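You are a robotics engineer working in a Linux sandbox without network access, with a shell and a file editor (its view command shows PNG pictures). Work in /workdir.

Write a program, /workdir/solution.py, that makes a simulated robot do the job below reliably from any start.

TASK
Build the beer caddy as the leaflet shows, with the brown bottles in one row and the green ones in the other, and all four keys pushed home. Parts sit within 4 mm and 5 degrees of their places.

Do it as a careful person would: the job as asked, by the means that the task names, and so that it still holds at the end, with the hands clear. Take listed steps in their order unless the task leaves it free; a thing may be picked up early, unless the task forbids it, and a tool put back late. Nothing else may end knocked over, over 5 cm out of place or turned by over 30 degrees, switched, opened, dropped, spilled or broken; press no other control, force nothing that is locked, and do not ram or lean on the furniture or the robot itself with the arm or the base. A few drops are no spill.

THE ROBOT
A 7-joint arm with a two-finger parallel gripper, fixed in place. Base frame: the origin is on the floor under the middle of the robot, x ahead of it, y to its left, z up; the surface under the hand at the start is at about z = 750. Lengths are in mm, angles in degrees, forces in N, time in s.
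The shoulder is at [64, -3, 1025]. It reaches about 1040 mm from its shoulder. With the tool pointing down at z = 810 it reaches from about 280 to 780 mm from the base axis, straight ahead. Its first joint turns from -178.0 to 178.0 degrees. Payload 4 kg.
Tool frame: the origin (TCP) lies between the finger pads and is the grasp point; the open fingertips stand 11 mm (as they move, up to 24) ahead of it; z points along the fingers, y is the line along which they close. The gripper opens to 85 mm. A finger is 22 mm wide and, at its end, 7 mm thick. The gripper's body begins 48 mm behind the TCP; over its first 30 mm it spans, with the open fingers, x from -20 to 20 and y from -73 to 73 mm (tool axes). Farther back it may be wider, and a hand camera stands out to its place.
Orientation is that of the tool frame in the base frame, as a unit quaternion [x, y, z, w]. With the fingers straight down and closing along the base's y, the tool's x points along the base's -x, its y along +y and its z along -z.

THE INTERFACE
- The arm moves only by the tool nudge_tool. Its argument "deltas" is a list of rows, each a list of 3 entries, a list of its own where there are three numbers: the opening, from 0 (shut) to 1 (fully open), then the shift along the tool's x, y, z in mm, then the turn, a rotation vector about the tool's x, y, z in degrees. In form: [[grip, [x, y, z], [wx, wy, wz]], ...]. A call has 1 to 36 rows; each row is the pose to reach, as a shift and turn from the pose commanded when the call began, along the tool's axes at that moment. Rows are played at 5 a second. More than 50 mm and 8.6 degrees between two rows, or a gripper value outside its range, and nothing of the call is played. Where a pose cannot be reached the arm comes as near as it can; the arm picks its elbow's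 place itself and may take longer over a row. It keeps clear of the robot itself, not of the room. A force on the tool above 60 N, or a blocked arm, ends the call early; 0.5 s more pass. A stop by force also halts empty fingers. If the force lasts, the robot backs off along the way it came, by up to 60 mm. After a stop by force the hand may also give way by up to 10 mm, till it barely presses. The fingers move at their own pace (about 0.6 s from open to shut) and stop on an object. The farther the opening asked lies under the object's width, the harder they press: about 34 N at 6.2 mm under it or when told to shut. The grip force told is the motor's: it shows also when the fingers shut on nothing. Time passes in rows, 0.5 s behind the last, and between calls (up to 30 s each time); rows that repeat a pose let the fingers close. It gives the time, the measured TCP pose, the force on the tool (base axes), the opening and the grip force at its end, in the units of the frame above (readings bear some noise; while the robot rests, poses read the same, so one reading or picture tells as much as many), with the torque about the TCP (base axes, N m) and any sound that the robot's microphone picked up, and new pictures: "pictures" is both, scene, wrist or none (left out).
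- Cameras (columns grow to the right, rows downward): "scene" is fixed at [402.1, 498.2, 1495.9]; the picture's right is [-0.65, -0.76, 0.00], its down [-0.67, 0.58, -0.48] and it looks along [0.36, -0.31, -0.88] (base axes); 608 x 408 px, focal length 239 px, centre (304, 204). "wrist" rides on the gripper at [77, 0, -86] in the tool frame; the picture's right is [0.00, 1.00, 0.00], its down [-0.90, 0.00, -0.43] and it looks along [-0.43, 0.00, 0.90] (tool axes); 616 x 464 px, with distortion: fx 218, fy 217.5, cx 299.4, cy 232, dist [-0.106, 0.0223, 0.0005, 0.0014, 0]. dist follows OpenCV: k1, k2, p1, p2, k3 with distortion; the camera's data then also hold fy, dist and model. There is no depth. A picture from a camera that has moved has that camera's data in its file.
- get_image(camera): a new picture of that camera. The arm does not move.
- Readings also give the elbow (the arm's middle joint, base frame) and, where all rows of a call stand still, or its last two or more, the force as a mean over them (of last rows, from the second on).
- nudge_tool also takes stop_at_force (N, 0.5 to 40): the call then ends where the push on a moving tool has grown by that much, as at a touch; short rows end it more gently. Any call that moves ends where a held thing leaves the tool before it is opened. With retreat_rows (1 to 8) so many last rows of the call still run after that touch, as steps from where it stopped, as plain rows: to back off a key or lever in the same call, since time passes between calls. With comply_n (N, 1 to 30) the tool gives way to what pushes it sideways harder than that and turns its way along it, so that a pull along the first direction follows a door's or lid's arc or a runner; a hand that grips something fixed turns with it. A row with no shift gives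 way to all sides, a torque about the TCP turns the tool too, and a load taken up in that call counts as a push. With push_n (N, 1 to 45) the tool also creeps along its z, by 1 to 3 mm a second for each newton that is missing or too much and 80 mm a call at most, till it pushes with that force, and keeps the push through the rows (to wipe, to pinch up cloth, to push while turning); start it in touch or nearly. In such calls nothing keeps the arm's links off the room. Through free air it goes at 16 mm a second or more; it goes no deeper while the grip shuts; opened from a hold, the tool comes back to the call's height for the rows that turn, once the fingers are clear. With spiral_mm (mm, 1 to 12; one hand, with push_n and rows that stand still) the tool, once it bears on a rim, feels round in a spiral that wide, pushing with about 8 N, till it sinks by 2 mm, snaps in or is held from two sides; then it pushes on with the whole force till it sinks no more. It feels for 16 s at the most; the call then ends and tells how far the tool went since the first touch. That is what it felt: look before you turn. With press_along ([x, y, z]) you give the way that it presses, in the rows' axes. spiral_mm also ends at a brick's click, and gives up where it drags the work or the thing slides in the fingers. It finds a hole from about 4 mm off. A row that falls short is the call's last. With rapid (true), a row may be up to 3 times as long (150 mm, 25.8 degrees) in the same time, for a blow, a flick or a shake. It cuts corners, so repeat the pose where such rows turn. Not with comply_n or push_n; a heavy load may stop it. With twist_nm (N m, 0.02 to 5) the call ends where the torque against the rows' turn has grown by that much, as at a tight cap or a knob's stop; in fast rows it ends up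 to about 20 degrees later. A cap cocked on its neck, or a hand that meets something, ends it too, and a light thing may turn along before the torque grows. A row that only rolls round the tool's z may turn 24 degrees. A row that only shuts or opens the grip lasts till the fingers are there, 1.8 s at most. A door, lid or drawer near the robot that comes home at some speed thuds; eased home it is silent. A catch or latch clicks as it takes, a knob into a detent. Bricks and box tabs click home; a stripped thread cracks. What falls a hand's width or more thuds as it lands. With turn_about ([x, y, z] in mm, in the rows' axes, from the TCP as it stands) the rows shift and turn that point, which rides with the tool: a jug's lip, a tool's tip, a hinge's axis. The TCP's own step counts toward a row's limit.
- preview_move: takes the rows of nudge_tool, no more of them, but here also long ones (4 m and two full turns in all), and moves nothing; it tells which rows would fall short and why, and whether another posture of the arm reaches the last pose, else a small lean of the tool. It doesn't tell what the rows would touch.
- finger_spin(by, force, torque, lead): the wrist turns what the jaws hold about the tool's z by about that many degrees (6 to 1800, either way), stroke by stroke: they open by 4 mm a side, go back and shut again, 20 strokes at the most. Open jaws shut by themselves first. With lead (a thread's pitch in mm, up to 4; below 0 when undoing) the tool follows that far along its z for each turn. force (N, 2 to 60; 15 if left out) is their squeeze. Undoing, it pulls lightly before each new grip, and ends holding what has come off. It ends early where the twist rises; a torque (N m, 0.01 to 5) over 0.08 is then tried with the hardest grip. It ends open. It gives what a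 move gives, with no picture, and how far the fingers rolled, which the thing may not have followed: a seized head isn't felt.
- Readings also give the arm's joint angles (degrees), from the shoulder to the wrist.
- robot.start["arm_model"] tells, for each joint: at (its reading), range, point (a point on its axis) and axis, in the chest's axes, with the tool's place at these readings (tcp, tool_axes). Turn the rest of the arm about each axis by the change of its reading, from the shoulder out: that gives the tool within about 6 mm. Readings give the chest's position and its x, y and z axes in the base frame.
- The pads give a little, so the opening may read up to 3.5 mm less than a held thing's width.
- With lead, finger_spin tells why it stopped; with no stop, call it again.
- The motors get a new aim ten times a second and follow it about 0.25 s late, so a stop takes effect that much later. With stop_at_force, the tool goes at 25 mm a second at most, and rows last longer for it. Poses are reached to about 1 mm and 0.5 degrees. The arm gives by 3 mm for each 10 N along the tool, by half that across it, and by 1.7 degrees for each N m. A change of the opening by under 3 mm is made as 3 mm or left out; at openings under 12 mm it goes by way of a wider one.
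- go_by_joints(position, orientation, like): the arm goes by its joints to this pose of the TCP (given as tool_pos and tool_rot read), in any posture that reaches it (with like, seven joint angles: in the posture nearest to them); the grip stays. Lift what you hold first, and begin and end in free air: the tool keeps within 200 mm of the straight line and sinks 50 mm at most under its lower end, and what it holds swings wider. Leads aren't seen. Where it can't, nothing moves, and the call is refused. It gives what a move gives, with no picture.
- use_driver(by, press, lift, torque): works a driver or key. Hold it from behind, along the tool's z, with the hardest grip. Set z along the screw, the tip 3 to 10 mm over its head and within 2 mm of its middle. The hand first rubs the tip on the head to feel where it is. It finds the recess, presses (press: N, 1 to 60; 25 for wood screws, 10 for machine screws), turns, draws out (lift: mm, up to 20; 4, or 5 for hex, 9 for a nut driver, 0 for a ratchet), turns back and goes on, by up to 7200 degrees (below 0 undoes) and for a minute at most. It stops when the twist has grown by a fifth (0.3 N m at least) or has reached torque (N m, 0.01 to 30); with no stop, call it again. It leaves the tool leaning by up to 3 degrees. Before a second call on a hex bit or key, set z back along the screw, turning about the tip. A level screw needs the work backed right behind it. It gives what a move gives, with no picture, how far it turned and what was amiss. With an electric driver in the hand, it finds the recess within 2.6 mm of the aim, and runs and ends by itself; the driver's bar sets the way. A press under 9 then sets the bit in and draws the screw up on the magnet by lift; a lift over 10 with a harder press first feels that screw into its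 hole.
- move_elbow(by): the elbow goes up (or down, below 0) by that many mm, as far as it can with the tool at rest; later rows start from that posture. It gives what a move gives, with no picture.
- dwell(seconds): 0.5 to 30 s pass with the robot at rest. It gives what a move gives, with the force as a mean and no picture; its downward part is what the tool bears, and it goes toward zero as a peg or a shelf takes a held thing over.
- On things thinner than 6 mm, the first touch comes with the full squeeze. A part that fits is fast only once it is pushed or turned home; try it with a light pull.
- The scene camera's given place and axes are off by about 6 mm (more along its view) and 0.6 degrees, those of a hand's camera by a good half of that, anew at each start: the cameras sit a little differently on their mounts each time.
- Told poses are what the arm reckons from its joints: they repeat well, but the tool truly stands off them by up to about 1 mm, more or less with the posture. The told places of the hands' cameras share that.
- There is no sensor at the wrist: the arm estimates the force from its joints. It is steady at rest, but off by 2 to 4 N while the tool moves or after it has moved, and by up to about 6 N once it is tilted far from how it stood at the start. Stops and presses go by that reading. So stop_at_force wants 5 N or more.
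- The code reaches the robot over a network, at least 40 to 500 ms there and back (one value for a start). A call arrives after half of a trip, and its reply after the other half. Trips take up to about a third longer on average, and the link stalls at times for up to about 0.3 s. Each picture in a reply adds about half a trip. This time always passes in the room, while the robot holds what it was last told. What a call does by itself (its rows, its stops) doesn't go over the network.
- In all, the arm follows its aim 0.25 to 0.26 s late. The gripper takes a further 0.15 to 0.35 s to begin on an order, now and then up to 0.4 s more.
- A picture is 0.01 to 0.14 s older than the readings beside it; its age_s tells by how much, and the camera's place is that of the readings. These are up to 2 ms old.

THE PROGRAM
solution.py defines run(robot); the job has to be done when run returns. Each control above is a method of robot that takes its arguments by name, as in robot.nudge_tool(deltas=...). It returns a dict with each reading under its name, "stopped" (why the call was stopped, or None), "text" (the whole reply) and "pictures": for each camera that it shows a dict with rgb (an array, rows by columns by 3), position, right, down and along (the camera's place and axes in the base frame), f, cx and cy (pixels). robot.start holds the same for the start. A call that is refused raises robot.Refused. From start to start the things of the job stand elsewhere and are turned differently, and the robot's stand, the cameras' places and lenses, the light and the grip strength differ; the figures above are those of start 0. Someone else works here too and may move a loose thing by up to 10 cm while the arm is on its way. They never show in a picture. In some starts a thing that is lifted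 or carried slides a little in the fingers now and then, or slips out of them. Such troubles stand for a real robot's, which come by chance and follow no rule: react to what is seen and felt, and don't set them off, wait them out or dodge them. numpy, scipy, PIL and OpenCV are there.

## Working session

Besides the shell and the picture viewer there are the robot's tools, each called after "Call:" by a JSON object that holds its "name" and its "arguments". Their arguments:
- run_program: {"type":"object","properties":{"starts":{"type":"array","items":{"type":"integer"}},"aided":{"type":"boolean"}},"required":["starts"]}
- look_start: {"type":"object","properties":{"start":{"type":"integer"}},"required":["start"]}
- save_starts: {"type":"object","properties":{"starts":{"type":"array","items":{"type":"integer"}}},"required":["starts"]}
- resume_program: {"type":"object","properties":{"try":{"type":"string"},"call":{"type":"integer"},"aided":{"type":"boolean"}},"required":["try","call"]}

Start 0 reads:
time: 0.0
tool_pos: [316.9, 333.3, 1036.9]
tool_rot: [0.0, 1.0, 0.0, 0.0]
ft_force: [-0.1, 0.0, 0.0]
ft_torque: [-0.01, -0.01, 0.0]
gripper_width: 85.2
finger_force: 0.0
joint angles: [51.5, 16.2, -0.9, 88.9, 0.3, 74.8, 127.6]
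elbow: [136.9, 89.1, 1428.9]
chest position: [0.2, 0.1, 1024.8]
chest axes: [[1.0, 0.0, 0.0], [0.0, 1.0, 0.0], [0.0, 0.0, 1.0]]
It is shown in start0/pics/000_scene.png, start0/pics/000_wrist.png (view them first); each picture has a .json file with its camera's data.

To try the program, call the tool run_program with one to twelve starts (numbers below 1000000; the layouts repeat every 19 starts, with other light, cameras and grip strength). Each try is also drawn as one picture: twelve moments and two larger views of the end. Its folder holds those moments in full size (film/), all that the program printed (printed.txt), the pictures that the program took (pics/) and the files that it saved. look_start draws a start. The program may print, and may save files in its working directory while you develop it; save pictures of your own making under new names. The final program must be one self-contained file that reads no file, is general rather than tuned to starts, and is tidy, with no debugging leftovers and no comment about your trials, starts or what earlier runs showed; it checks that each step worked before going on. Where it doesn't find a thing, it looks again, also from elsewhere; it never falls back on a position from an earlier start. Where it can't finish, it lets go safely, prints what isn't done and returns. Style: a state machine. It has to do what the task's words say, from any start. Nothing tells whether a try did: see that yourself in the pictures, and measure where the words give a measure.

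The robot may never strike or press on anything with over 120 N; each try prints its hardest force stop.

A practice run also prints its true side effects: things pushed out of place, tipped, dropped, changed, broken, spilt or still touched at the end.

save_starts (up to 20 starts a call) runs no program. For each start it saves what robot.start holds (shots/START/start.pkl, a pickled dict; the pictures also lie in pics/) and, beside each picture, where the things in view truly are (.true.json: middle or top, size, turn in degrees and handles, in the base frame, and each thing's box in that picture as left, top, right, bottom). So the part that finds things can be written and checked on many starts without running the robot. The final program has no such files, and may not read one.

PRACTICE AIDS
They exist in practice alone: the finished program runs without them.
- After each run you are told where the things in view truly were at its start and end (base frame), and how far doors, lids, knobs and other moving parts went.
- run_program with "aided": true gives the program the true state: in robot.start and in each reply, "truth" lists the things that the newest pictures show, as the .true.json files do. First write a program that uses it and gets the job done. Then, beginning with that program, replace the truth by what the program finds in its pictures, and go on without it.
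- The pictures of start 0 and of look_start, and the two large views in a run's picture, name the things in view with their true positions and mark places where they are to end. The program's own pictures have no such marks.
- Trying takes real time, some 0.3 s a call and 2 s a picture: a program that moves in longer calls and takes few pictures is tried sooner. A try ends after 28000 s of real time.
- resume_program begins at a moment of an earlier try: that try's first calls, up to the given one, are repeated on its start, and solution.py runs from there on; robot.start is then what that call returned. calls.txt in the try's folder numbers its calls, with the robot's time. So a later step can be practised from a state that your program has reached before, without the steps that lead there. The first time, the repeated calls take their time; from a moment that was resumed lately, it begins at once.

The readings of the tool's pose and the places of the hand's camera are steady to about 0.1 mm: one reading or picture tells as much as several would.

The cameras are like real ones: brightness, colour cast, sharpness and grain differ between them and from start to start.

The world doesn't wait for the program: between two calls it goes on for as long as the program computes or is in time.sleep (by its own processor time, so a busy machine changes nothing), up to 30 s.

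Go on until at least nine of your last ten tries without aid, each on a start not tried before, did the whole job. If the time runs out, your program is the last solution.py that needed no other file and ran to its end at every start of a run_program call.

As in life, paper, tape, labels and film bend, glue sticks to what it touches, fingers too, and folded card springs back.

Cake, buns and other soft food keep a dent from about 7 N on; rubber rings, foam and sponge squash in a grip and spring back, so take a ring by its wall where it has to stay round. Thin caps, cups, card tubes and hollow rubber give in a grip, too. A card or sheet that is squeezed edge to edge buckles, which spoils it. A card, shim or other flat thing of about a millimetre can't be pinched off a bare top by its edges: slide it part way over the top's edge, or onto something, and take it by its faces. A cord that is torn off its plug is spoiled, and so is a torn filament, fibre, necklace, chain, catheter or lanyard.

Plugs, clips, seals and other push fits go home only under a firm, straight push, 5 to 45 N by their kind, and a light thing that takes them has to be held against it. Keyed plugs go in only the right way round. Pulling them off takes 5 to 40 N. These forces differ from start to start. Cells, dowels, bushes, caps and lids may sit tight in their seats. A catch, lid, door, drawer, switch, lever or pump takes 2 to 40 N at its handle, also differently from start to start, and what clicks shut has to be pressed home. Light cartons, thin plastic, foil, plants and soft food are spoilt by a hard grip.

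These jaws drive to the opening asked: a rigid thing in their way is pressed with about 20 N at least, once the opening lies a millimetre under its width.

```bash
cd /workdir; ls -laR . | head -50; cat start0/pics/*.json; nproc; free -g; python3 -c "import cv2, scipy, numpy; print(cv2.__version__, scipy.__version__, numpy.__version__)"
```

```text
.:
total 16
drwxr-xr-x  4 agent agent 4096 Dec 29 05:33 .
drwxr-xr-x 22 root  root  4096 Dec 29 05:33 ..
drwxr-xr-x  2 agent agent 4096 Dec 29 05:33 pics
drwxr-xr-x  3 agent agent 4096 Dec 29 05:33 start0

./pics:
total 8
drwxr-xr-x 2 agent agent 4096 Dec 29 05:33 .
drwxr-xr-x 4 agent agent 4096 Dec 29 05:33 ..

./start0:
total 12
drwxr-xr-x 3 agent agent 4096 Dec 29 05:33 .
drwxr-xr-x 4 agent agent 4096 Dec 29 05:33 ..
drwxr-xr-x 2 agent agent 4096 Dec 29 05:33 pics

./start0/pics:
total 948
drwxr-xr-x 2 agent agent   4096 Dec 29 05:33 .
drwxr-xr-x 3 agent agent   4096 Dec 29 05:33 ..
-rw-r--r-- 1 agent agent    196 Jan  1  1970 000_scene.json
-rw-r--r-- 1 agent agent 462821 Jan  1  1970 000_scene.png
-rw-r--r-- 1 agent agent    271 Jan  1  1970 000_wrist.json
-rw-r--r-- 1 agent agent 487553 Jan  1  1970 000_wrist.png
{"position": [402.1, 498.2, 1495.9], "right": [-0.6542, -0.7563, 0.0], "down": [-0.665, 0.5752, -0.4764], "along": [0.3603, -0.3116, -0.8793], "f": 239.1, "cx": 304.0, "cy": 204.0, "age_s": 0.105}{"position": [240.6, 332.9, 1123.0], "right": [-0.0026, 1.0, -0.0008], "down": [0.9027, 0.0027, 0.4303], "along": [0.4303, 0.0005, -0.9027], "f": 218.0, "cx": 299.4, "cy": 232.0, "fy": 217.5, "dist": [-0.106, 0.0223, 0.0005, 0.0014, 0], "model": "radial", "age_s": 0.027}2
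               total        used        free      shared  buff/cache   available
Mem:               3           0           3           0           0           3
Swap:              0           0           0
4.12.0 1.16.1 2.3.5
```

View /workdir/start0/pics/000_scene.png

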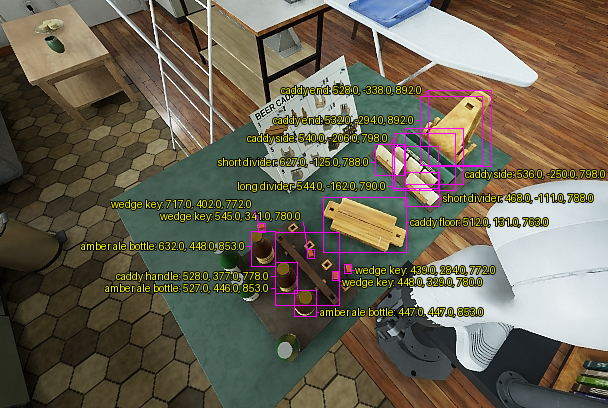

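View /workdir/start0/pics/000_wrist.png

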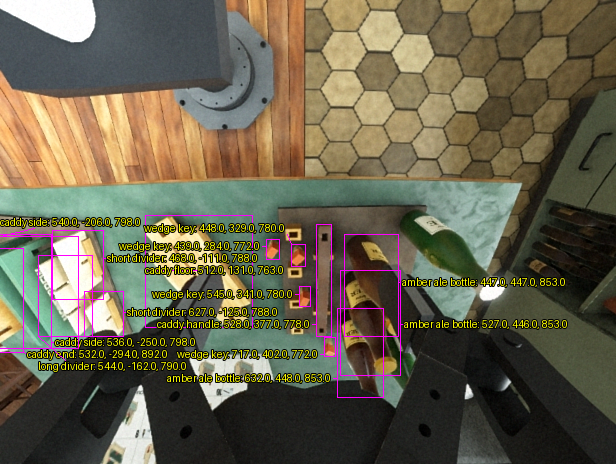

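Call:
{"name": "save_starts", "arguments": {"starts": [0,1,2,3,4,5,6,7,8,9,10,11,12,13,14,15,16,17,18]}}

```text
shots/0: start.pkl, pics/000_scene.true.json, pics/000_wrist.true.json
shots/1: start.pkl, pics/000_scene.true.json, pics/000_wrist.true.json
shots/2: start.pkl, pics/000_scene.true.json, pics/000_wrist.true.json
shots/3: start.pkl, pics/000_scene.true.json, pics/000_wrist.true.json
shots/4: start.pkl, pics/000_scene.true.json, pics/000_wrist.true.json
shots/5: start.pkl, pics/000_scene.true.json, pics/000_wrist.true.json
shots/6: start.pkl, pics/000_scene.true.json, pics/000_wrist.true.json
shots/7: start.pkl, pics/000_scene.true.json, pics/000_wrist.true.json
shots/8: start.pkl, pics/000_scene.true.json, pics/000_wrist.true.json
shots/9: start.pkl, pics/000_scene.true.json, pics/000_wrist.true.json
shots/10: start.pkl, pics/000_scene.true.json, pics/000_wrist.true.json
shots/11: start.pkl, pics/000_scene.true.json, pics/000_wrist.true.json
shots/12: start.pkl, pics/000_scene.true.json, pics/000_wrist.true.json
shots/13: start.pkl, pics/000_scene.true.json, pics/000_wrist.true.json
shots/14: start.pkl, pics/000_scene.true.json, pics/000_wrist.true.json
shots/15: start.pkl, pics/000_scene.true.json, pics/000_wrist.true.json
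shots/16: start.pkl, pics/000_scene.true.json, pics/000_wrist.true.json
shots/17: start.pkl, pics/000_scene.true.json, pics/000_wrist.true.json
shots/18: start.pkl, pics/000_scene.true.json, pics/000_wrist.true.json
```

```bash
cd /workdir; ls -R shots/0; cat shots/0/pics/000_scene.true.json; echo; python3 -c "
import pickle
d=pickle.load(open('shots/0/start.pkl','rb'))
for k,v in d.items():
    if k=='pictures':
        for c,p in v.items():
            print(c,{a:(b if a!='rgb' else b.shape) for a,b in p.items()})
    else: print(k,':',v)
"
```

```text
shots/0:
pics
start.pkl

shots/0/pics:
000_scene.json
000_scene.png
000_scene.true.json
000_wrist.json
000_wrist.png
000_wrist.true.json
{"time_s": 0.0, "things": [{"name": "caddy floor", "centre": [512.0, 131.0, 763.0], "size": [272.0, 124.0, 26.0], "yaw": 25.0, "tilt": 0, "foot_top_z": [750.0, 776.0], "box": [323, 197, 406, 252]}, {"name": "caddy end", "centre": [528.0, -338.0, 892.0], "size": [12.0, 172.0, 268.0], "yaw": -95.0, "tilt": 0, "foot_top_z": [758.0, 1026.0], "box": [428, 90, 491, 166]}, {"name": "caddy side", "centre": [536.0, -250.0, 798.0], "size": [244.0, 9.0, 80.0], "yaw": -5.0, "tilt": 0, "foot_top_z": [758.0, 838.0], "box": [405, 128, 463, 184]}, {"name": "short divider", "centre": [468.0, -111.0, 788.0], "size": [6.0, 124.0, 60.0], "yaw": -95.0, "tilt": 0, "foot_top_z": [758.0, 818.0], "box": [405, 172, 439, 206]}, {"name": "caddy end", "centre": [532.0, -294.0, 892.0], "size": [12.0, 172.0, 268.0], "yaw": -95.0, "tilt": 0, "foot_top_z": [758.0, 1026.0], "box": [420, 96, 482, 165]}, {"name": "caddy side", "centre": [540.0, -206.0, 798.0], "size": [244.0, 9.0, 80.0], "yaw": -5.0, "tilt": 0, "foot_top_z": [758.0, 838.0], "box": [394, 133, 455, 190]}, {"name": "short divider", "centre": [627.0, -125.0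, 788.0], "size": [6.0, 124.0, 60.0], "yaw": -95.0, "tilt": 0, "foot_top_z": [758.0, 818.0], "box": [375, 144, 404, 175]}, {"name": "long divider", "centre": [544.0, -162.0, 790.0], "size": [190.0, 6.0, 65.0], "yaw": -5.0, "tilt": 0, "foot_top_z": [758.0, 823.0], "box": [392, 146, 438, 188]}, {"name": "caddy handle", "centre": [528.0, 377.0, 778.0], "size": [272.0, 22.0, 16.0], "yaw": 1.0, "tilt": 0, "foot_top_z": [770.0, 786.0], "box": [275, 232, 339, 305]}, {"name": "wedge key", "centre": [545.0, 341.0, 780.0], "size": [14.0, 22.0, 44.0], "yaw": 67.0, "tilt": 0, "foot_top_z": [758.0, 802.0], "box": [307, 249, 314, 258]}, {"name": "wedge key", "centre": [439.0, 284.0, 772.0], "size": [14.0, 22.0, 44.0], "yaw": -126.0, "tilt": 0, "foot_top_z": [750.0, 794.0], "box": [344, 264, 351, 273]}, {"name": "wedge key", "centre": [448.0, 329.0, 780.0], "size": [14.0, 22.0, 44.0], "yaw": 47.0, "tilt": 0, "foot_top_z": [758.0, 802.0], "box": [332, 271, 338, 280]}, {"name": "wedge key", "centre": [717.0, 402.0, 772.0], "size": [14.0, 22.0, 44.0], "yaw": -33.0, "tilt": 0, "foot_top_z": [750.0, 794.0], "box": [258, 223, 265, 232]}, {"name": "amber ale bottle", "centre": [447.0, 447.0, 853.0], "size": [56.0, 55.0, 191.0], "yaw": -144.0, "tilt": 0, "foot_top_z": [758.0, 949.0], "box": [294, 290, 316, 316]}, {"name": "amber ale bottle", "centre": [527.0, 446.0, 853.0], "size": [56.0, 55.0, 191.0], "yaw": -89.0, "tilt": 0, "foot_top_z": [758.0, 949.0], "box": [275, 262, 297, 293]}, {"name": "amber ale bottle", "centre": [632.0, 448.0, 853.0], "size": [56.0, 55.0, 191.0], "yaw": -89.0, "tilt": 0, "foot_top_z": [758.0, 949.0], "box": [251, 231, 275, 266]}]}
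stopped : None
text : time: 0.0
tool_pos: [316.9, 333.3, 1036.9]
tool_rot: [0.0, 1.0, 0.0, 0.0]
ft_force: [-0.1, 0.0, 0.0]
ft_torque: [-0.01, -0.01, 0.0]
gripper_width: 85.2
finger_force: 0.0
joint angles: [51.5, 16.2, -0.9, 88.9, 0.3, 74.8, 127.6]
elbow: [136.9, 89.1, 1428.9]
chest position: [0.2, 0.1, 1024.8]
chest axes: [[1.0, 0.0, 0.0], [0.0, 1.0, 0.0], [0.0, 0.0, 1.0]]
time : 0.0
tool_pos : [316.9, 333.3, 1036.9]
tool_rot : [0.0, 1.0, 0.0, 0.0]
ft_force : [-0.1, 0.0, 0.0]
ft_torque : [-0.01, -0.01, 0.0]
gripper_width : 85.2
finger_force : 0.0
joint angles : [51.5, 16.2, -0.9, 88.9, 0.3, 74.8, 127.6]
elbow : [136.9, 89.1, 1428.9]
chest position : [0.2, 0.1, 1024.8]
chest axes : [[1.0, 0.0, 0.0], [0.0, 1.0, 0.0], [0.0, 0.0, 1.0]]
scene {'position': array([ 402.1,  498.2, 1495.9]), 'right': array([-0.6542, -0.7563,  0.    ]), 'down': array([-0.665 ,  0.5752, -0.4764]), 'along': array([ 0.3603, -0.3116, -0.8793]), 'f': 239.1, 'cx': 304.0, 'cy': 204.0, 'age_s': 0.105, 'rgb': (408, 608, 3)}
wrist {'position': array([ 240.6,  332.9, 1123. ]), 'right': array([-2.6e-03,  1.0e+00, -8.0e-04]), 'down': array([0.9027, 0.0027, 0.4303]), 'along': array([ 4.303e-01,  5.000e-04, -9.027e-01]), 'f': 218.0, 'cx': 299.4, 'cy': 232.0, 'fy': 217.5, 'dist': array([-0.106 ,  0.0223,  0.0005,  0.0014,  0.    ]), 'model': 'radial', 'age_s': 0.027, 'rgb': (464, 616, 3)}
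arm_model : {'at': [51.48, 16.25, -0.93, 88.95, 0.25, 74.84, 127.57], 'range': [[-175.0, 175.0], [-126.0, 126.0], [-175.0, 175.0], [2.0, 145.0], [-175.0, 175.0], [-117.0, 117.0], [-175.0, 175.0]], 'point': [[60.0, 0.0, -128.4], [64.2, -3.3, 0.0], [105.8, 38.7, 202.0], [137.5, 88.7, 404.0], [255.0, 252.0, 349.4], [317.2, 333.1, 321.6], [317.0, 333.2, 154.2]], 'axis': [[0.0, 0.0, 1.0], [-0.7824, 0.6228, 0.0], [-0.1742, -0.2189, -0.9601], [-0.7919, 0.6106, 0.0045], [-0.5883, -0.765, 0.262], [-0.7926, 0.6097, 0.0003], [0.0005, 0.0003, 1.0]], 'slides': [False, False, False, False, False, False, False], 'tcp': [316.9, 333.2, 12.1], 'tool_axes': [[-1.0, 0.0, 0.0005], [0.0, 1.0, -0.0003], [-0.0005, -0.0003, -1.0]]}
```

```bash
cd /workdir; mkdir -p v; cat > up.py <<'E'
import sys,cv2
# up.py src dst scale [l t r b]
im=cv2.imread(sys.argv[1]); s=float(sys.argv[3])
if len(sys.argv)>4:
    l,t,r,b=map(int,sys.argv[4:8]); im=im[t:b,l:r]
cv2.imwrite(sys.argv[2],cv2.resize(im,None,fx=s,fy=s,interpolation=cv2.INTER_CUBIC))
E
python3 up.py shots/0/pics/000_scene.png v/a.png 4 190 40 520 380; python3 up.py shots/0/pics/000_wrist.png v/b.png 2.5; cat shots/0/pics/000_wrist.true.json
```

```text
{"time_s": 0.0, "things": [{"name": "caddy floor", "centre": [512.0, 131.0, 763.0], "size": [272.0, 124.0, 26.0], "yaw": 25.0, "tilt": 0, "foot_top_z": [750.0, 776.0], "box": [145, 215, 252, 327]}, {"name": "caddy end", "centre": [528.0, -338.0, 892.0], "size": [12.0, 172.0, 268.0], "yaw": -95.0, "tilt": 0, "foot_top_z": [758.0, 1026.0]}, {"name": "caddy side", "centre": [536.0, -250.0, 798.0], "size": [244.0, 9.0, 80.0], "yaw": -5.0, "tilt": 0, "foot_top_z": [758.0, 838.0], "box": [-19, 234, 51, 348]}, {"name": "short divider", "centre": [468.0, -111.0, 788.0], "size": [6.0, 124.0, 60.0], "yaw":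 -95.0, "tilt": 0, "foot_top_z": [758.0, 818.0], "box": [52, 230, 103, 299]}, {"name": "caddy end", "centre": [532.0, -294.0, 892.0], "size": [12.0, 172.0, 268.0], "yaw": -95.0, "tilt": 0, "foot_top_z": [758.0, 1026.0], "box": [-19, 248, 23, 352]}, {"name": "caddy side", "centre": [540.0, -206.0, 798.0], "size": [244.0, 9.0, 80.0], "yaw": -5.0, "tilt": 0, "foot_top_z": [758.0, 838.0], "box": [-9, 236, 78, 348]}, {"name": "short divider", "centre": [627.0, -125.0, 788.0], "size": [6.0, 124.0, 60.0], "yaw": -95.0, "tilt": 0, "foot_top_z": [758.0, 818.0], "box": [84, 291, 123, 336]}, {"name": "long divider", "centre": [544.0, -162.0, 790.0], "size": [190.0, 6.0, 65.0], "yaw": -5.0, "tilt": 0, "foot_top_z": [758.0, 823.0], "box": [38, 255, 92, 336]}, {"name": "caddy handle", "centre": [528.0, 377.0, 778.0], "size": [272.0, 22.0, 16.0], "yaw": 1.0, "tilt": 0, "foot_top_z": [770.0, 786.0], "box": [316, 224, 331, 336]}, {"name": "wedge key", "centre": [545.0, 341.0, 780.0], "size": [14.0, 22.0, 44.0], "yaw": 67.0, "tilt": 0, "foot_top_z": [758.0, 802.0], "box": [299, 286, 310, 306]}, {"name": "wedge key", "centre": [439.0, 284.0, 772.0], "size": [14.0, 22.0, 44.0], "yaw": -126.0, "tilt": 0, "foot_top_z": [750.0, 794.0], "box": [266, 239, 279, 259]}, {"name": "wedge key", "centre": [448.0, 329.0, 780.0], "size": [14.0, 22.0, 44.0], "yaw": 47.0, "tilt": 0, "foot_top_z": [758.0, 802.0], "box": [291, 244, 305, 266]}, {"name": "wedge key", "centre": [717.0, 402.0, 772.0], "size": [14.0, 22.0, 44.0], "yaw": -33.0, "tilt": 0, "foot_top_z": [750.0, 794.0], "box": [324, 337, 335, 356]}, {"name": "amber ale bottle", "centre": [447.0, 447.0, 853.0], "size": [56.0, 55.0, 191.0], "yaw": -144.0, "tilt": 0, "foot_top_z": [758.0, 949.0], "box": [344, 234, 398, 336]}, {"name": "amber ale bottle",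 "centre": [527.0, 446.0, 853.0], "size": [56.0, 55.0, 191.0], "yaw": -89.0, "tilt": 0, "foot_top_z": [758.0, 949.0], "box": [340, 270, 400, 375]}, {"name": "amber ale bottle", "centre": [632.0, 448.0, 853.0], "size": [56.0, 55.0, 191.0], "yaw": -89.0, "tilt": 0, "foot_top_z": [758.0, 949.0], "box": [337, 308, 383, 397]}]}
```

View /workdir/v/a.png

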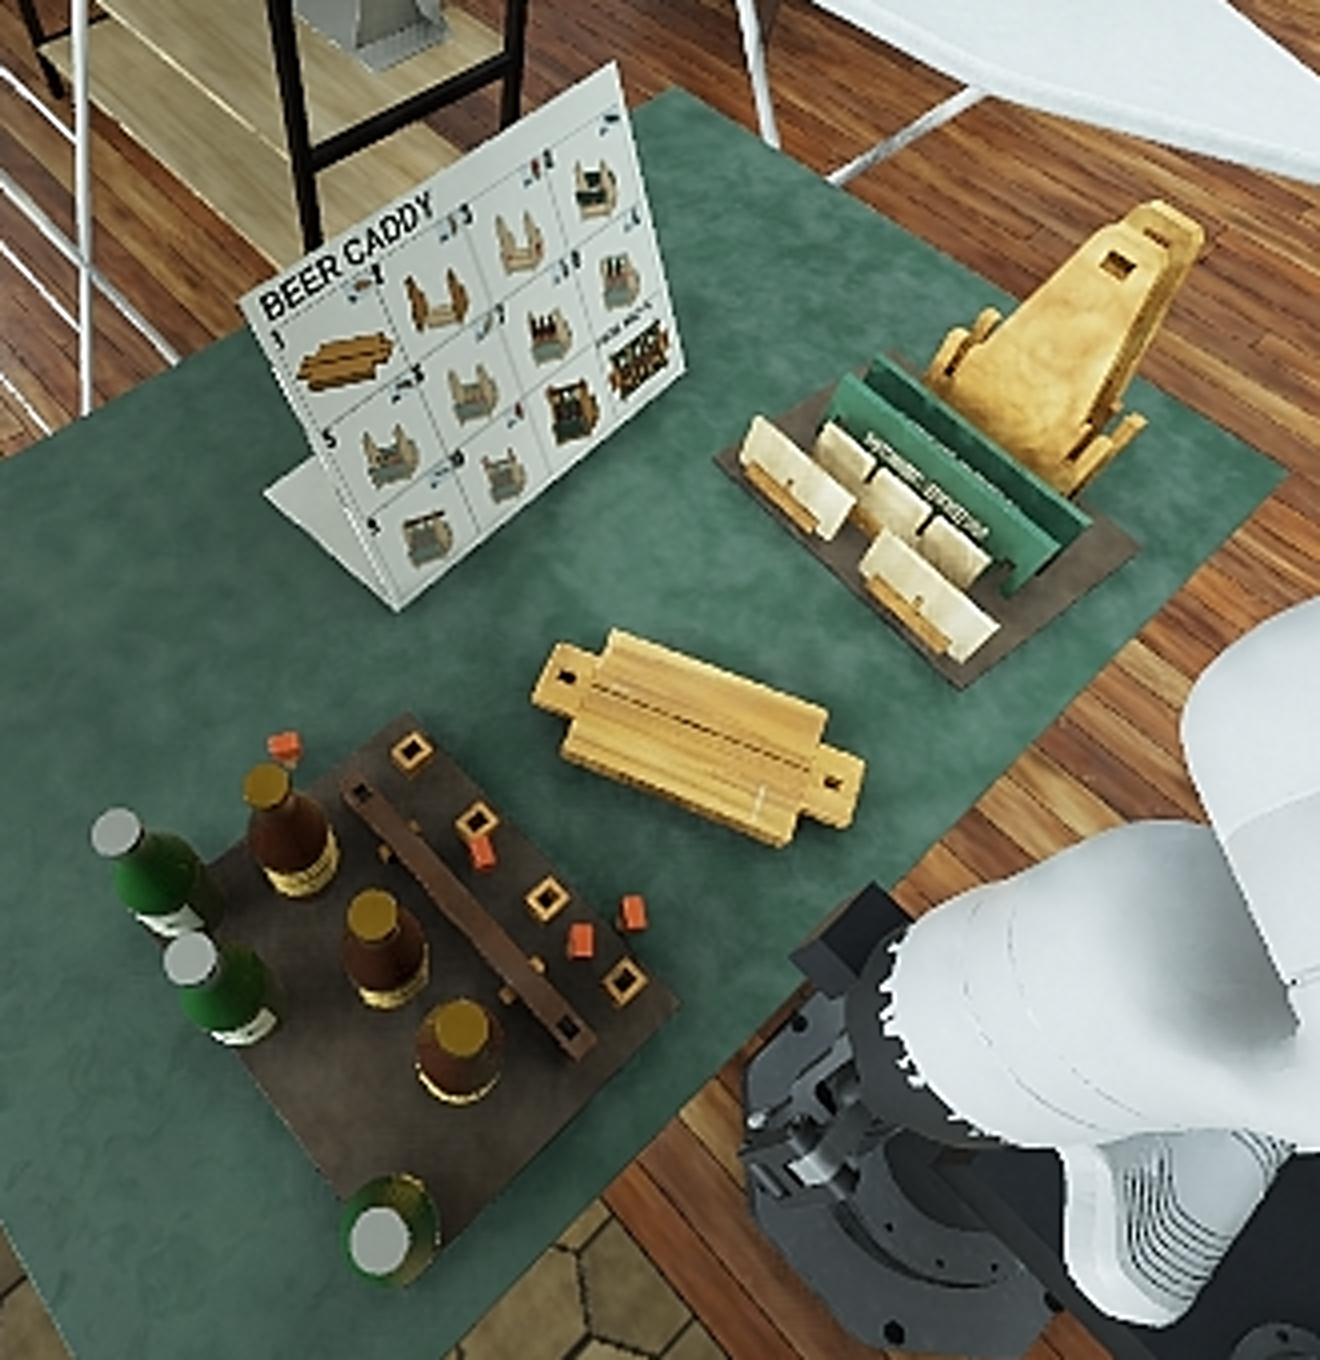

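View /workdir/v/b.png

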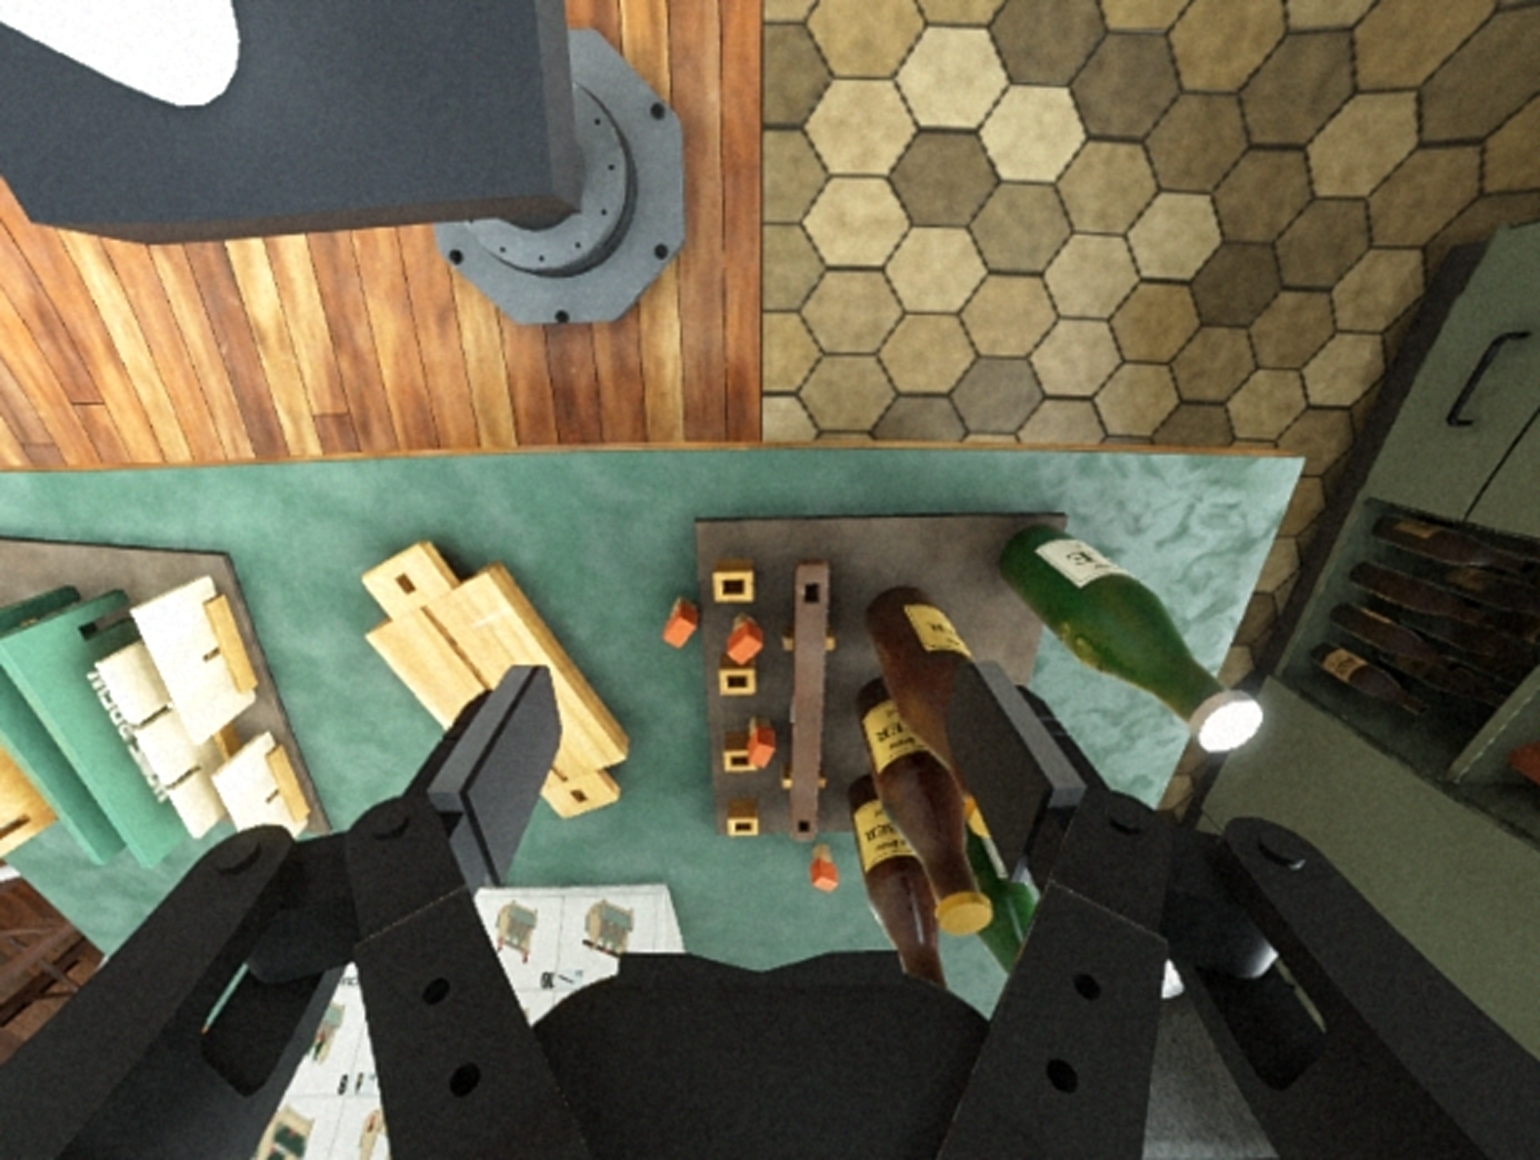

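```bash
cd /workdir; python3 -c "
import cv2,numpy as np
for k,(a,b) in enumerate([(1,7),(7,13),(13,19)]):
    ims=[cv2.imread(f'shots/{i}/pics/000_scene.png') for i in range(a,b)]
    ims=[cv2.resize(i,(760,510),interpolation=cv2.INTER_CUBIC) for i in ims]
    cv2.imwrite(f'v/m{k}.png',np.vstack([np.hstack(ims[j:j+2]) for j in (0,2,4)]))
"
python3 -c "
import json,pickle
for i in range(19):
    d=pickle.load(open(f'shots/{i}/start.pkl','rb'))
    print('START',i,d['tool_pos'],d['tool_rot'],d['chest position'],'scene',d['pictures']['scene']['position'],d['pictures']['scene']['f'],d['pictures']['scene']['rgb'].shape, 'w',d['pictures']['wrist']['f'],d['pictures']['wrist']['rgb'].shape,d['pictures']['wrist']['position']-d['tool_pos'])
    if i<4:
      for t in json.load(open(f'shots/{i}/pics/000_scene.true.json'))['things']:
        print('   ',t['name'],t['centre'],t['size'],t['yaw'],t['tilt'])
"
```

```text
START 0 [316.9, 333.3, 1036.9] [0.0, 1.0, 0.0, 0.0] [0.2, 0.1, 1024.8] scene [ 402.1  498.2 1495.9] 239.1 (408, 608, 3) w 218.0 (464, 616, 3) [-76.3  -0.4  86.1]
    caddy floor [512.0, 131.0, 763.0] [272.0, 124.0, 26.0] 25.0 0
    caddy end [528.0, -338.0, 892.0] [12.0, 172.0, 268.0] -95.0 0
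    caddy side [536.0, -250.0, 798.0] [244.0, 9.0, 80.0] -5.0 0
    short divider [468.0, -111.0, 788.0] [6.0, 124.0, 60.0] -95.0 0
    caddy end [532.0, -294.0, 892.0] [12.0, 172.0, 268.0] -95.0 0
    caddy side [540.0, -206.0, 798.0] [244.0, 9.0, 80.0] -5.0 0
    short divider [627.0, -125.0, 788.0] [6.0, 124.0, 60.0] -95.0 0
    long divider [544.0, -162.0, 790.0] [190.0, 6.0, 65.0] -5.0 0
    caddy handle [528.0, 377.0, 778.0] [272.0, 22.0, 16.0] 1.0 0
    wedge key [545.0, 341.0, 780.0] [14.0, 22.0, 44.0] 67.0 0
    wedge key [439.0, 284.0, 772.0] [14.0, 22.0, 44.0] -126.0 0
    wedge key [448.0, 329.0, 780.0] [14.0, 22.0, 44.0] 47.0 0
    wedge key [717.0, 402.0, 772.0] [14.0, 22.0, 44.0] -33.0 0
    amber ale bottle [447.0, 447.0, 853.0] [56.0, 55.0, 191.0] -144.0 0
    amber ale bottle [527.0, 446.0, 853.0] [56.0, 55.0, 191.0] -89.0 0
    amber ale bottle [632.0, 448.0, 853.0] [56.0, 55.0, 191.0] -89.0 0
START 1 [431.1, 159.7, 1033.7] [-0.001, 1.0, 0.0, 0.0] [-0.1, 0.0, 1024.8] scene [ 400.8 -646.1 1496.3] 302.1 (408, 608, 3) w 218.0 (464, 616, 3) [-76.1  -0.3  86.1]
    caddy floor [518.0, -25.0, 763.0] [272.0, 124.0, 26.0] -30.0 0
    caddy end [488.0, -414.0, 892.0] [12.0, 172.0, 268.0] -85.0 0
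    caddy side [480.0, -327.0, 798.0] [244.0, 9.0, 80.0] 5.0 0
    short divider [390.0, -201.0, 788.0] [6.0, 124.0, 60.0] -85.0 0
    caddy end [484.0, -370.0, 892.0] [12.0, 172.0, 268.0] -85.0 0
    caddy side [477.0, -283.0, 798.0] [244.0, 9.0, 80.0] 5.0 0
    short divider [549.0, -188.0, 788.0] [6.0, 124.0, 60.0] -85.0 0
    long divider [473.0, -239.0, 790.0] [190.0, 6.0, 65.0] 5.0 0
    caddy handle [502.0, 276.0, 778.0] [272.0, 22.0, 16.0] -1.0 0
    wedge key [573.0, 316.0, 780.0] [14.0, 22.0, 44.0] 153.0 0
    wedge key [335.0, 255.0, 772.0] [14.0, 22.0, 44.0] 88.0 0
    wedge key [572.0, 163.0, 757.0] [14.0, 22.0, 44.0] -53.0 90
    wedge key [621.0, 170.0, 772.0] [14.0, 22.0, 44.0] -37.0 0
    amber ale bottle [407.0, 338.0, 853.0] [56.0, 55.0, 191.0] -73.0 0
    amber ale bottle [503.0, 345.0, 853.0] [56.0, 55.0, 191.0] -91.0 0
    amber ale bottle [639.0, 344.0, 853.0] [56.0, 55.0, 191.0] 72.0 0
START 2 [458.2, 37.3, 1068.2] [-0.001, 1.0, 0.0, 0.0] [-0.3, 0.2, 1024.7] scene [  53.1 -496.8 1337.3] 237.2 (408, 608, 3) w 218.0 (464, 616, 3) [-77.1   0.7  86. ]
    caddy floor [513.0, -92.0, 763.0] [272.0, 124.0, 26.0] 36.0 0
    caddy end [506.0, -487.0, 892.0] [12.0, 172.0, 268.0] -88.0 0
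    caddy side [502.0, -399.0, 798.0] [244.0, 9.0, 80.0] 2.0 0
    short divider [418.0, -270.0, 788.0] [6.0, 124.0, 60.0] -88.0 0
    caddy end [504.0, -443.0, 892.0] [12.0, 172.0, 268.0] -88.0 0
    caddy side [501.0, -355.0, 798.0] [244.0, 9.0, 80.0] 2.0 0
    short divider [578.0, -265.0, 788.0] [6.0, 124.0, 60.0] -88.0 0
    long divider [499.0, -311.0, 790.0] [190.0, 6.0, 65.0] 2.0 0
    caddy handle [480.0, 221.0, 778.0] [272.0, 22.0, 16.0] 0.0 0
    wedge key [564.0, 116.0, 761.0] [14.0, 22.0, 44.0] 20.0 90
    wedge key [398.0, 186.0, 780.0] [14.0, 22.0, 44.0] 94.0 0
    wedge key [520.0, 167.0, 782.0] [14.0, 22.0, 44.0] -90.0 0
    wedge key [637.0, 116.0, 772.0] [14.0, 22.0, 44.0] 5.0 0
    amber ale bottle [375.0, 290.0, 853.0] [56.0, 55.0, 191.0] -90.0 0
    amber ale bottle [480.0, 290.0, 853.0] [56.0, 55.0, 191.0] -90.0 0
    amber ale bottle [762.0, 296.0, 777.0] [56.0, 55.0, 191.0] 84.0 90
START 3 [464.1, 17.5, 1092.4] [0.0, 1.0, 0.0, 0.0] [0.1, 0.1, 1024.8] scene [  54.2  497.9 1337.5] 310.3 (408, 608, 3) w 218.0 (464, 616, 3) [-77.2   0.6  85.9]
    caddy floor [611.0, 6.0, 763.0] [272.0, 124.0, 26.0] -172.0 0
    caddy end [563.0, -405.0, 892.0] [12.0, 172.0, 268.0] -96.0 0
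    caddy side [571.0, -318.0, 798.0] [244.0, 9.0, 80.0] -6.0 0
    short divider [505.0, -178.0, 788.0] [6.0, 124.0, 60.0] -96.0 0
    caddy end [567.0, -361.0, 892.0] [12.0, 172.0, 268.0] -96.0 0
    caddy side [576.0, -274.0, 798.0] [244.0, 9.0, 80.0] -6.0 0
    short divider [664.0, -194.0, 788.0] [6.0, 124.0, 60.0] -96.0 0
    long divider [580.0, -230.0, 790.0] [190.0, 6.0, 65.0] -6.0 0
    caddy handle [580.0, 279.0, 778.0] [272.0, 22.0, 16.0] -2.0 0
    wedge key [588.0, 206.0, 780.0] [14.0, 22.0, 44.0] -179.0 0
    wedge key [483.0, 160.0, 757.0] [14.0, 22.0, 44.0] 117.0 90
    wedge key [659.0, 200.0, 769.0] [14.0, 22.0, 44.0] 72.0 90
    wedge key [732.0, 197.0, 780.0] [14.0, 22.0, 44.0] -82.0 0
    amber ale bottle [478.0, 352.0, 853.0] [56.0, 55.0, 191.0] -92.0 0
    amber ale bottle [604.0, 338.0, 853.0] [56.0, 55.0, 191.0] -96.0 0
    amber ale bottle [704.0, 352.0, 853.0] [56.0, 55.0, 191.0] -39.0 0
START 4 [466.2, 253.9, 1064.3] [0.0, 1.0, -0.001, 0.0] [-0.4, 0.2, 1024.9] scene [ 402.6 -644.6 1493.5] 280.2 (408, 608, 3) w 218.0 (464, 616, 3) [-77.4   0.5  85.9]
START 5 [459.6, -15.7, 1105.4] [0.0, 1.0, 0.0, 0.0] [-0.1, -0.2, 1024.7] scene [  53.7 -497.2 1337. ] 312.7 (408, 608, 3) w 218.0 (464, 616, 3) [-77.6   0.5  86.1]
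START 6 [341.5, -249.2, 1113.7] [0.0, 1.0, 0.0, 0.0] [-0.0, 0.2, 1024.7] scene [ 399.5 -646.6 1495.8] 248.5 (408, 608, 3) w 218.0 (464, 616, 3) [-77.2   0.8  85.8]
START 7 [440.6, -132.6, 1099.2] [-0.001, 1.0, 0.0, 0.0] [-0.1, -0.1, 1024.9] scene [  52.4 -496.5 1497. ] 265.8 (408, 608, 3) w 218.0 (464, 616, 3) [-76.3   0.6  85.8]
START 8 [346.8, 146.3, 1133.3] [0.0, 1.0, 0.0, 0.0] [0.0, -0.1, 1024.7] scene [ 222.2 -497.  1496. ] 266.9 (408, 608, 3) w 218.0 (464, 616, 3) [-76.5   0.7  85.7]
START 9 [435.5, -148.2, 1104.5] [0.0, 1.0, 0.0, 0.0] [-0.1, 0.0, 1024.7] scene [  52.5 -495.7 1337.8] 249.2 (408, 608, 3) w 218.0 (464, 616, 3) [-76.2  -0.3  85.7]
START 10 [415.7, -196.1, 1086.8] [0.0, 1.0, 0.0, 0.0] [-0.0, -0.0, 1024.8] scene [  54.1 -498.3 1337.2] 232.0 (408, 608, 3) w 218.0 (464, 616, 3) [-76.3  -0.5  85.6]
START 11 [463.4, 48.0, 1092.1] [0.001, 1.0, 0.0, 0.0] [-0.1, 0.1, 1024.7] scene [ 401.7 -497.5 1336. ] 203.8 (408, 608, 3) w 218.0 (464, 616, 3) [-77.    0.6  86.1]
START 12 [465.8, 279.9, 1071.7] [0.001, 1.0, 0.0, 0.0] [0.0, -0.1, 1024.7] scene [  54.1 -498.3 1337.3] 257.4 (408, 608, 3) w 218.0 (464, 616, 3) [-76.5   0.3  85.8]
START 13 [447.9, -105.1, 1125.2] [0.0, 1.0, 0.0, 0.0] [-0.1, -0.3, 1024.8] scene [ 223.9  499.  1496.3] 228.6 (408, 608, 3) w 218.0 (464, 616, 3) [-77.   -0.2  86.1]
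START 14 [394.9, 234.5, 1106.0] [0.001, 1.0, 0.0, 0.0] [-0.1, 0.0, 1024.8] scene [  53.9 -497.  1337.4] 297.9 (408, 608, 3) w 218.0 (464, 616, 3) [-77.   -0.1  85.6]
START 15 [256.5, 381.1, 1068.5] [0.0, 1.0, -0.001, 0.0] [-0.1, -0.1, 1024.9] scene [ 402.4 -496.2 1337.3] 207.8 (408, 608, 3) w 218.0 (464, 616, 3) [-77.1   0.6  86.3]
START 16 [478.0, -258.9, 1042.9] [0.0, 1.0, -0.001, 0.0] [0.0, -0.2, 1024.8] scene [ 223.4  497.8 1496.8] 257.7 (408, 608, 3) w 218.0 (464, 616, 3) [-76.3   0.4  85.8]
START 17 [453.0, 77.4, 1118.5] [-0.001, 1.0, 0.0, 0.0] [0.1, -0.0, 1024.9] scene [  54.9 -499.3 1337.4] 212.6 (408, 608, 3) w 218.0 (464, 616, 3) [-77.   -0.5  85.6]
START 18 [445.3, 312.4, 1035.2] [0.0, 1.0, 0.001, 0.001] [-0.1, 0.3, 1024.9] scene [ 398.2 -494.8 1493.7] 245.0 (408, 608, 3) w 218.0 (464, 616, 3) [-77.5  -0.4  85.8]
```

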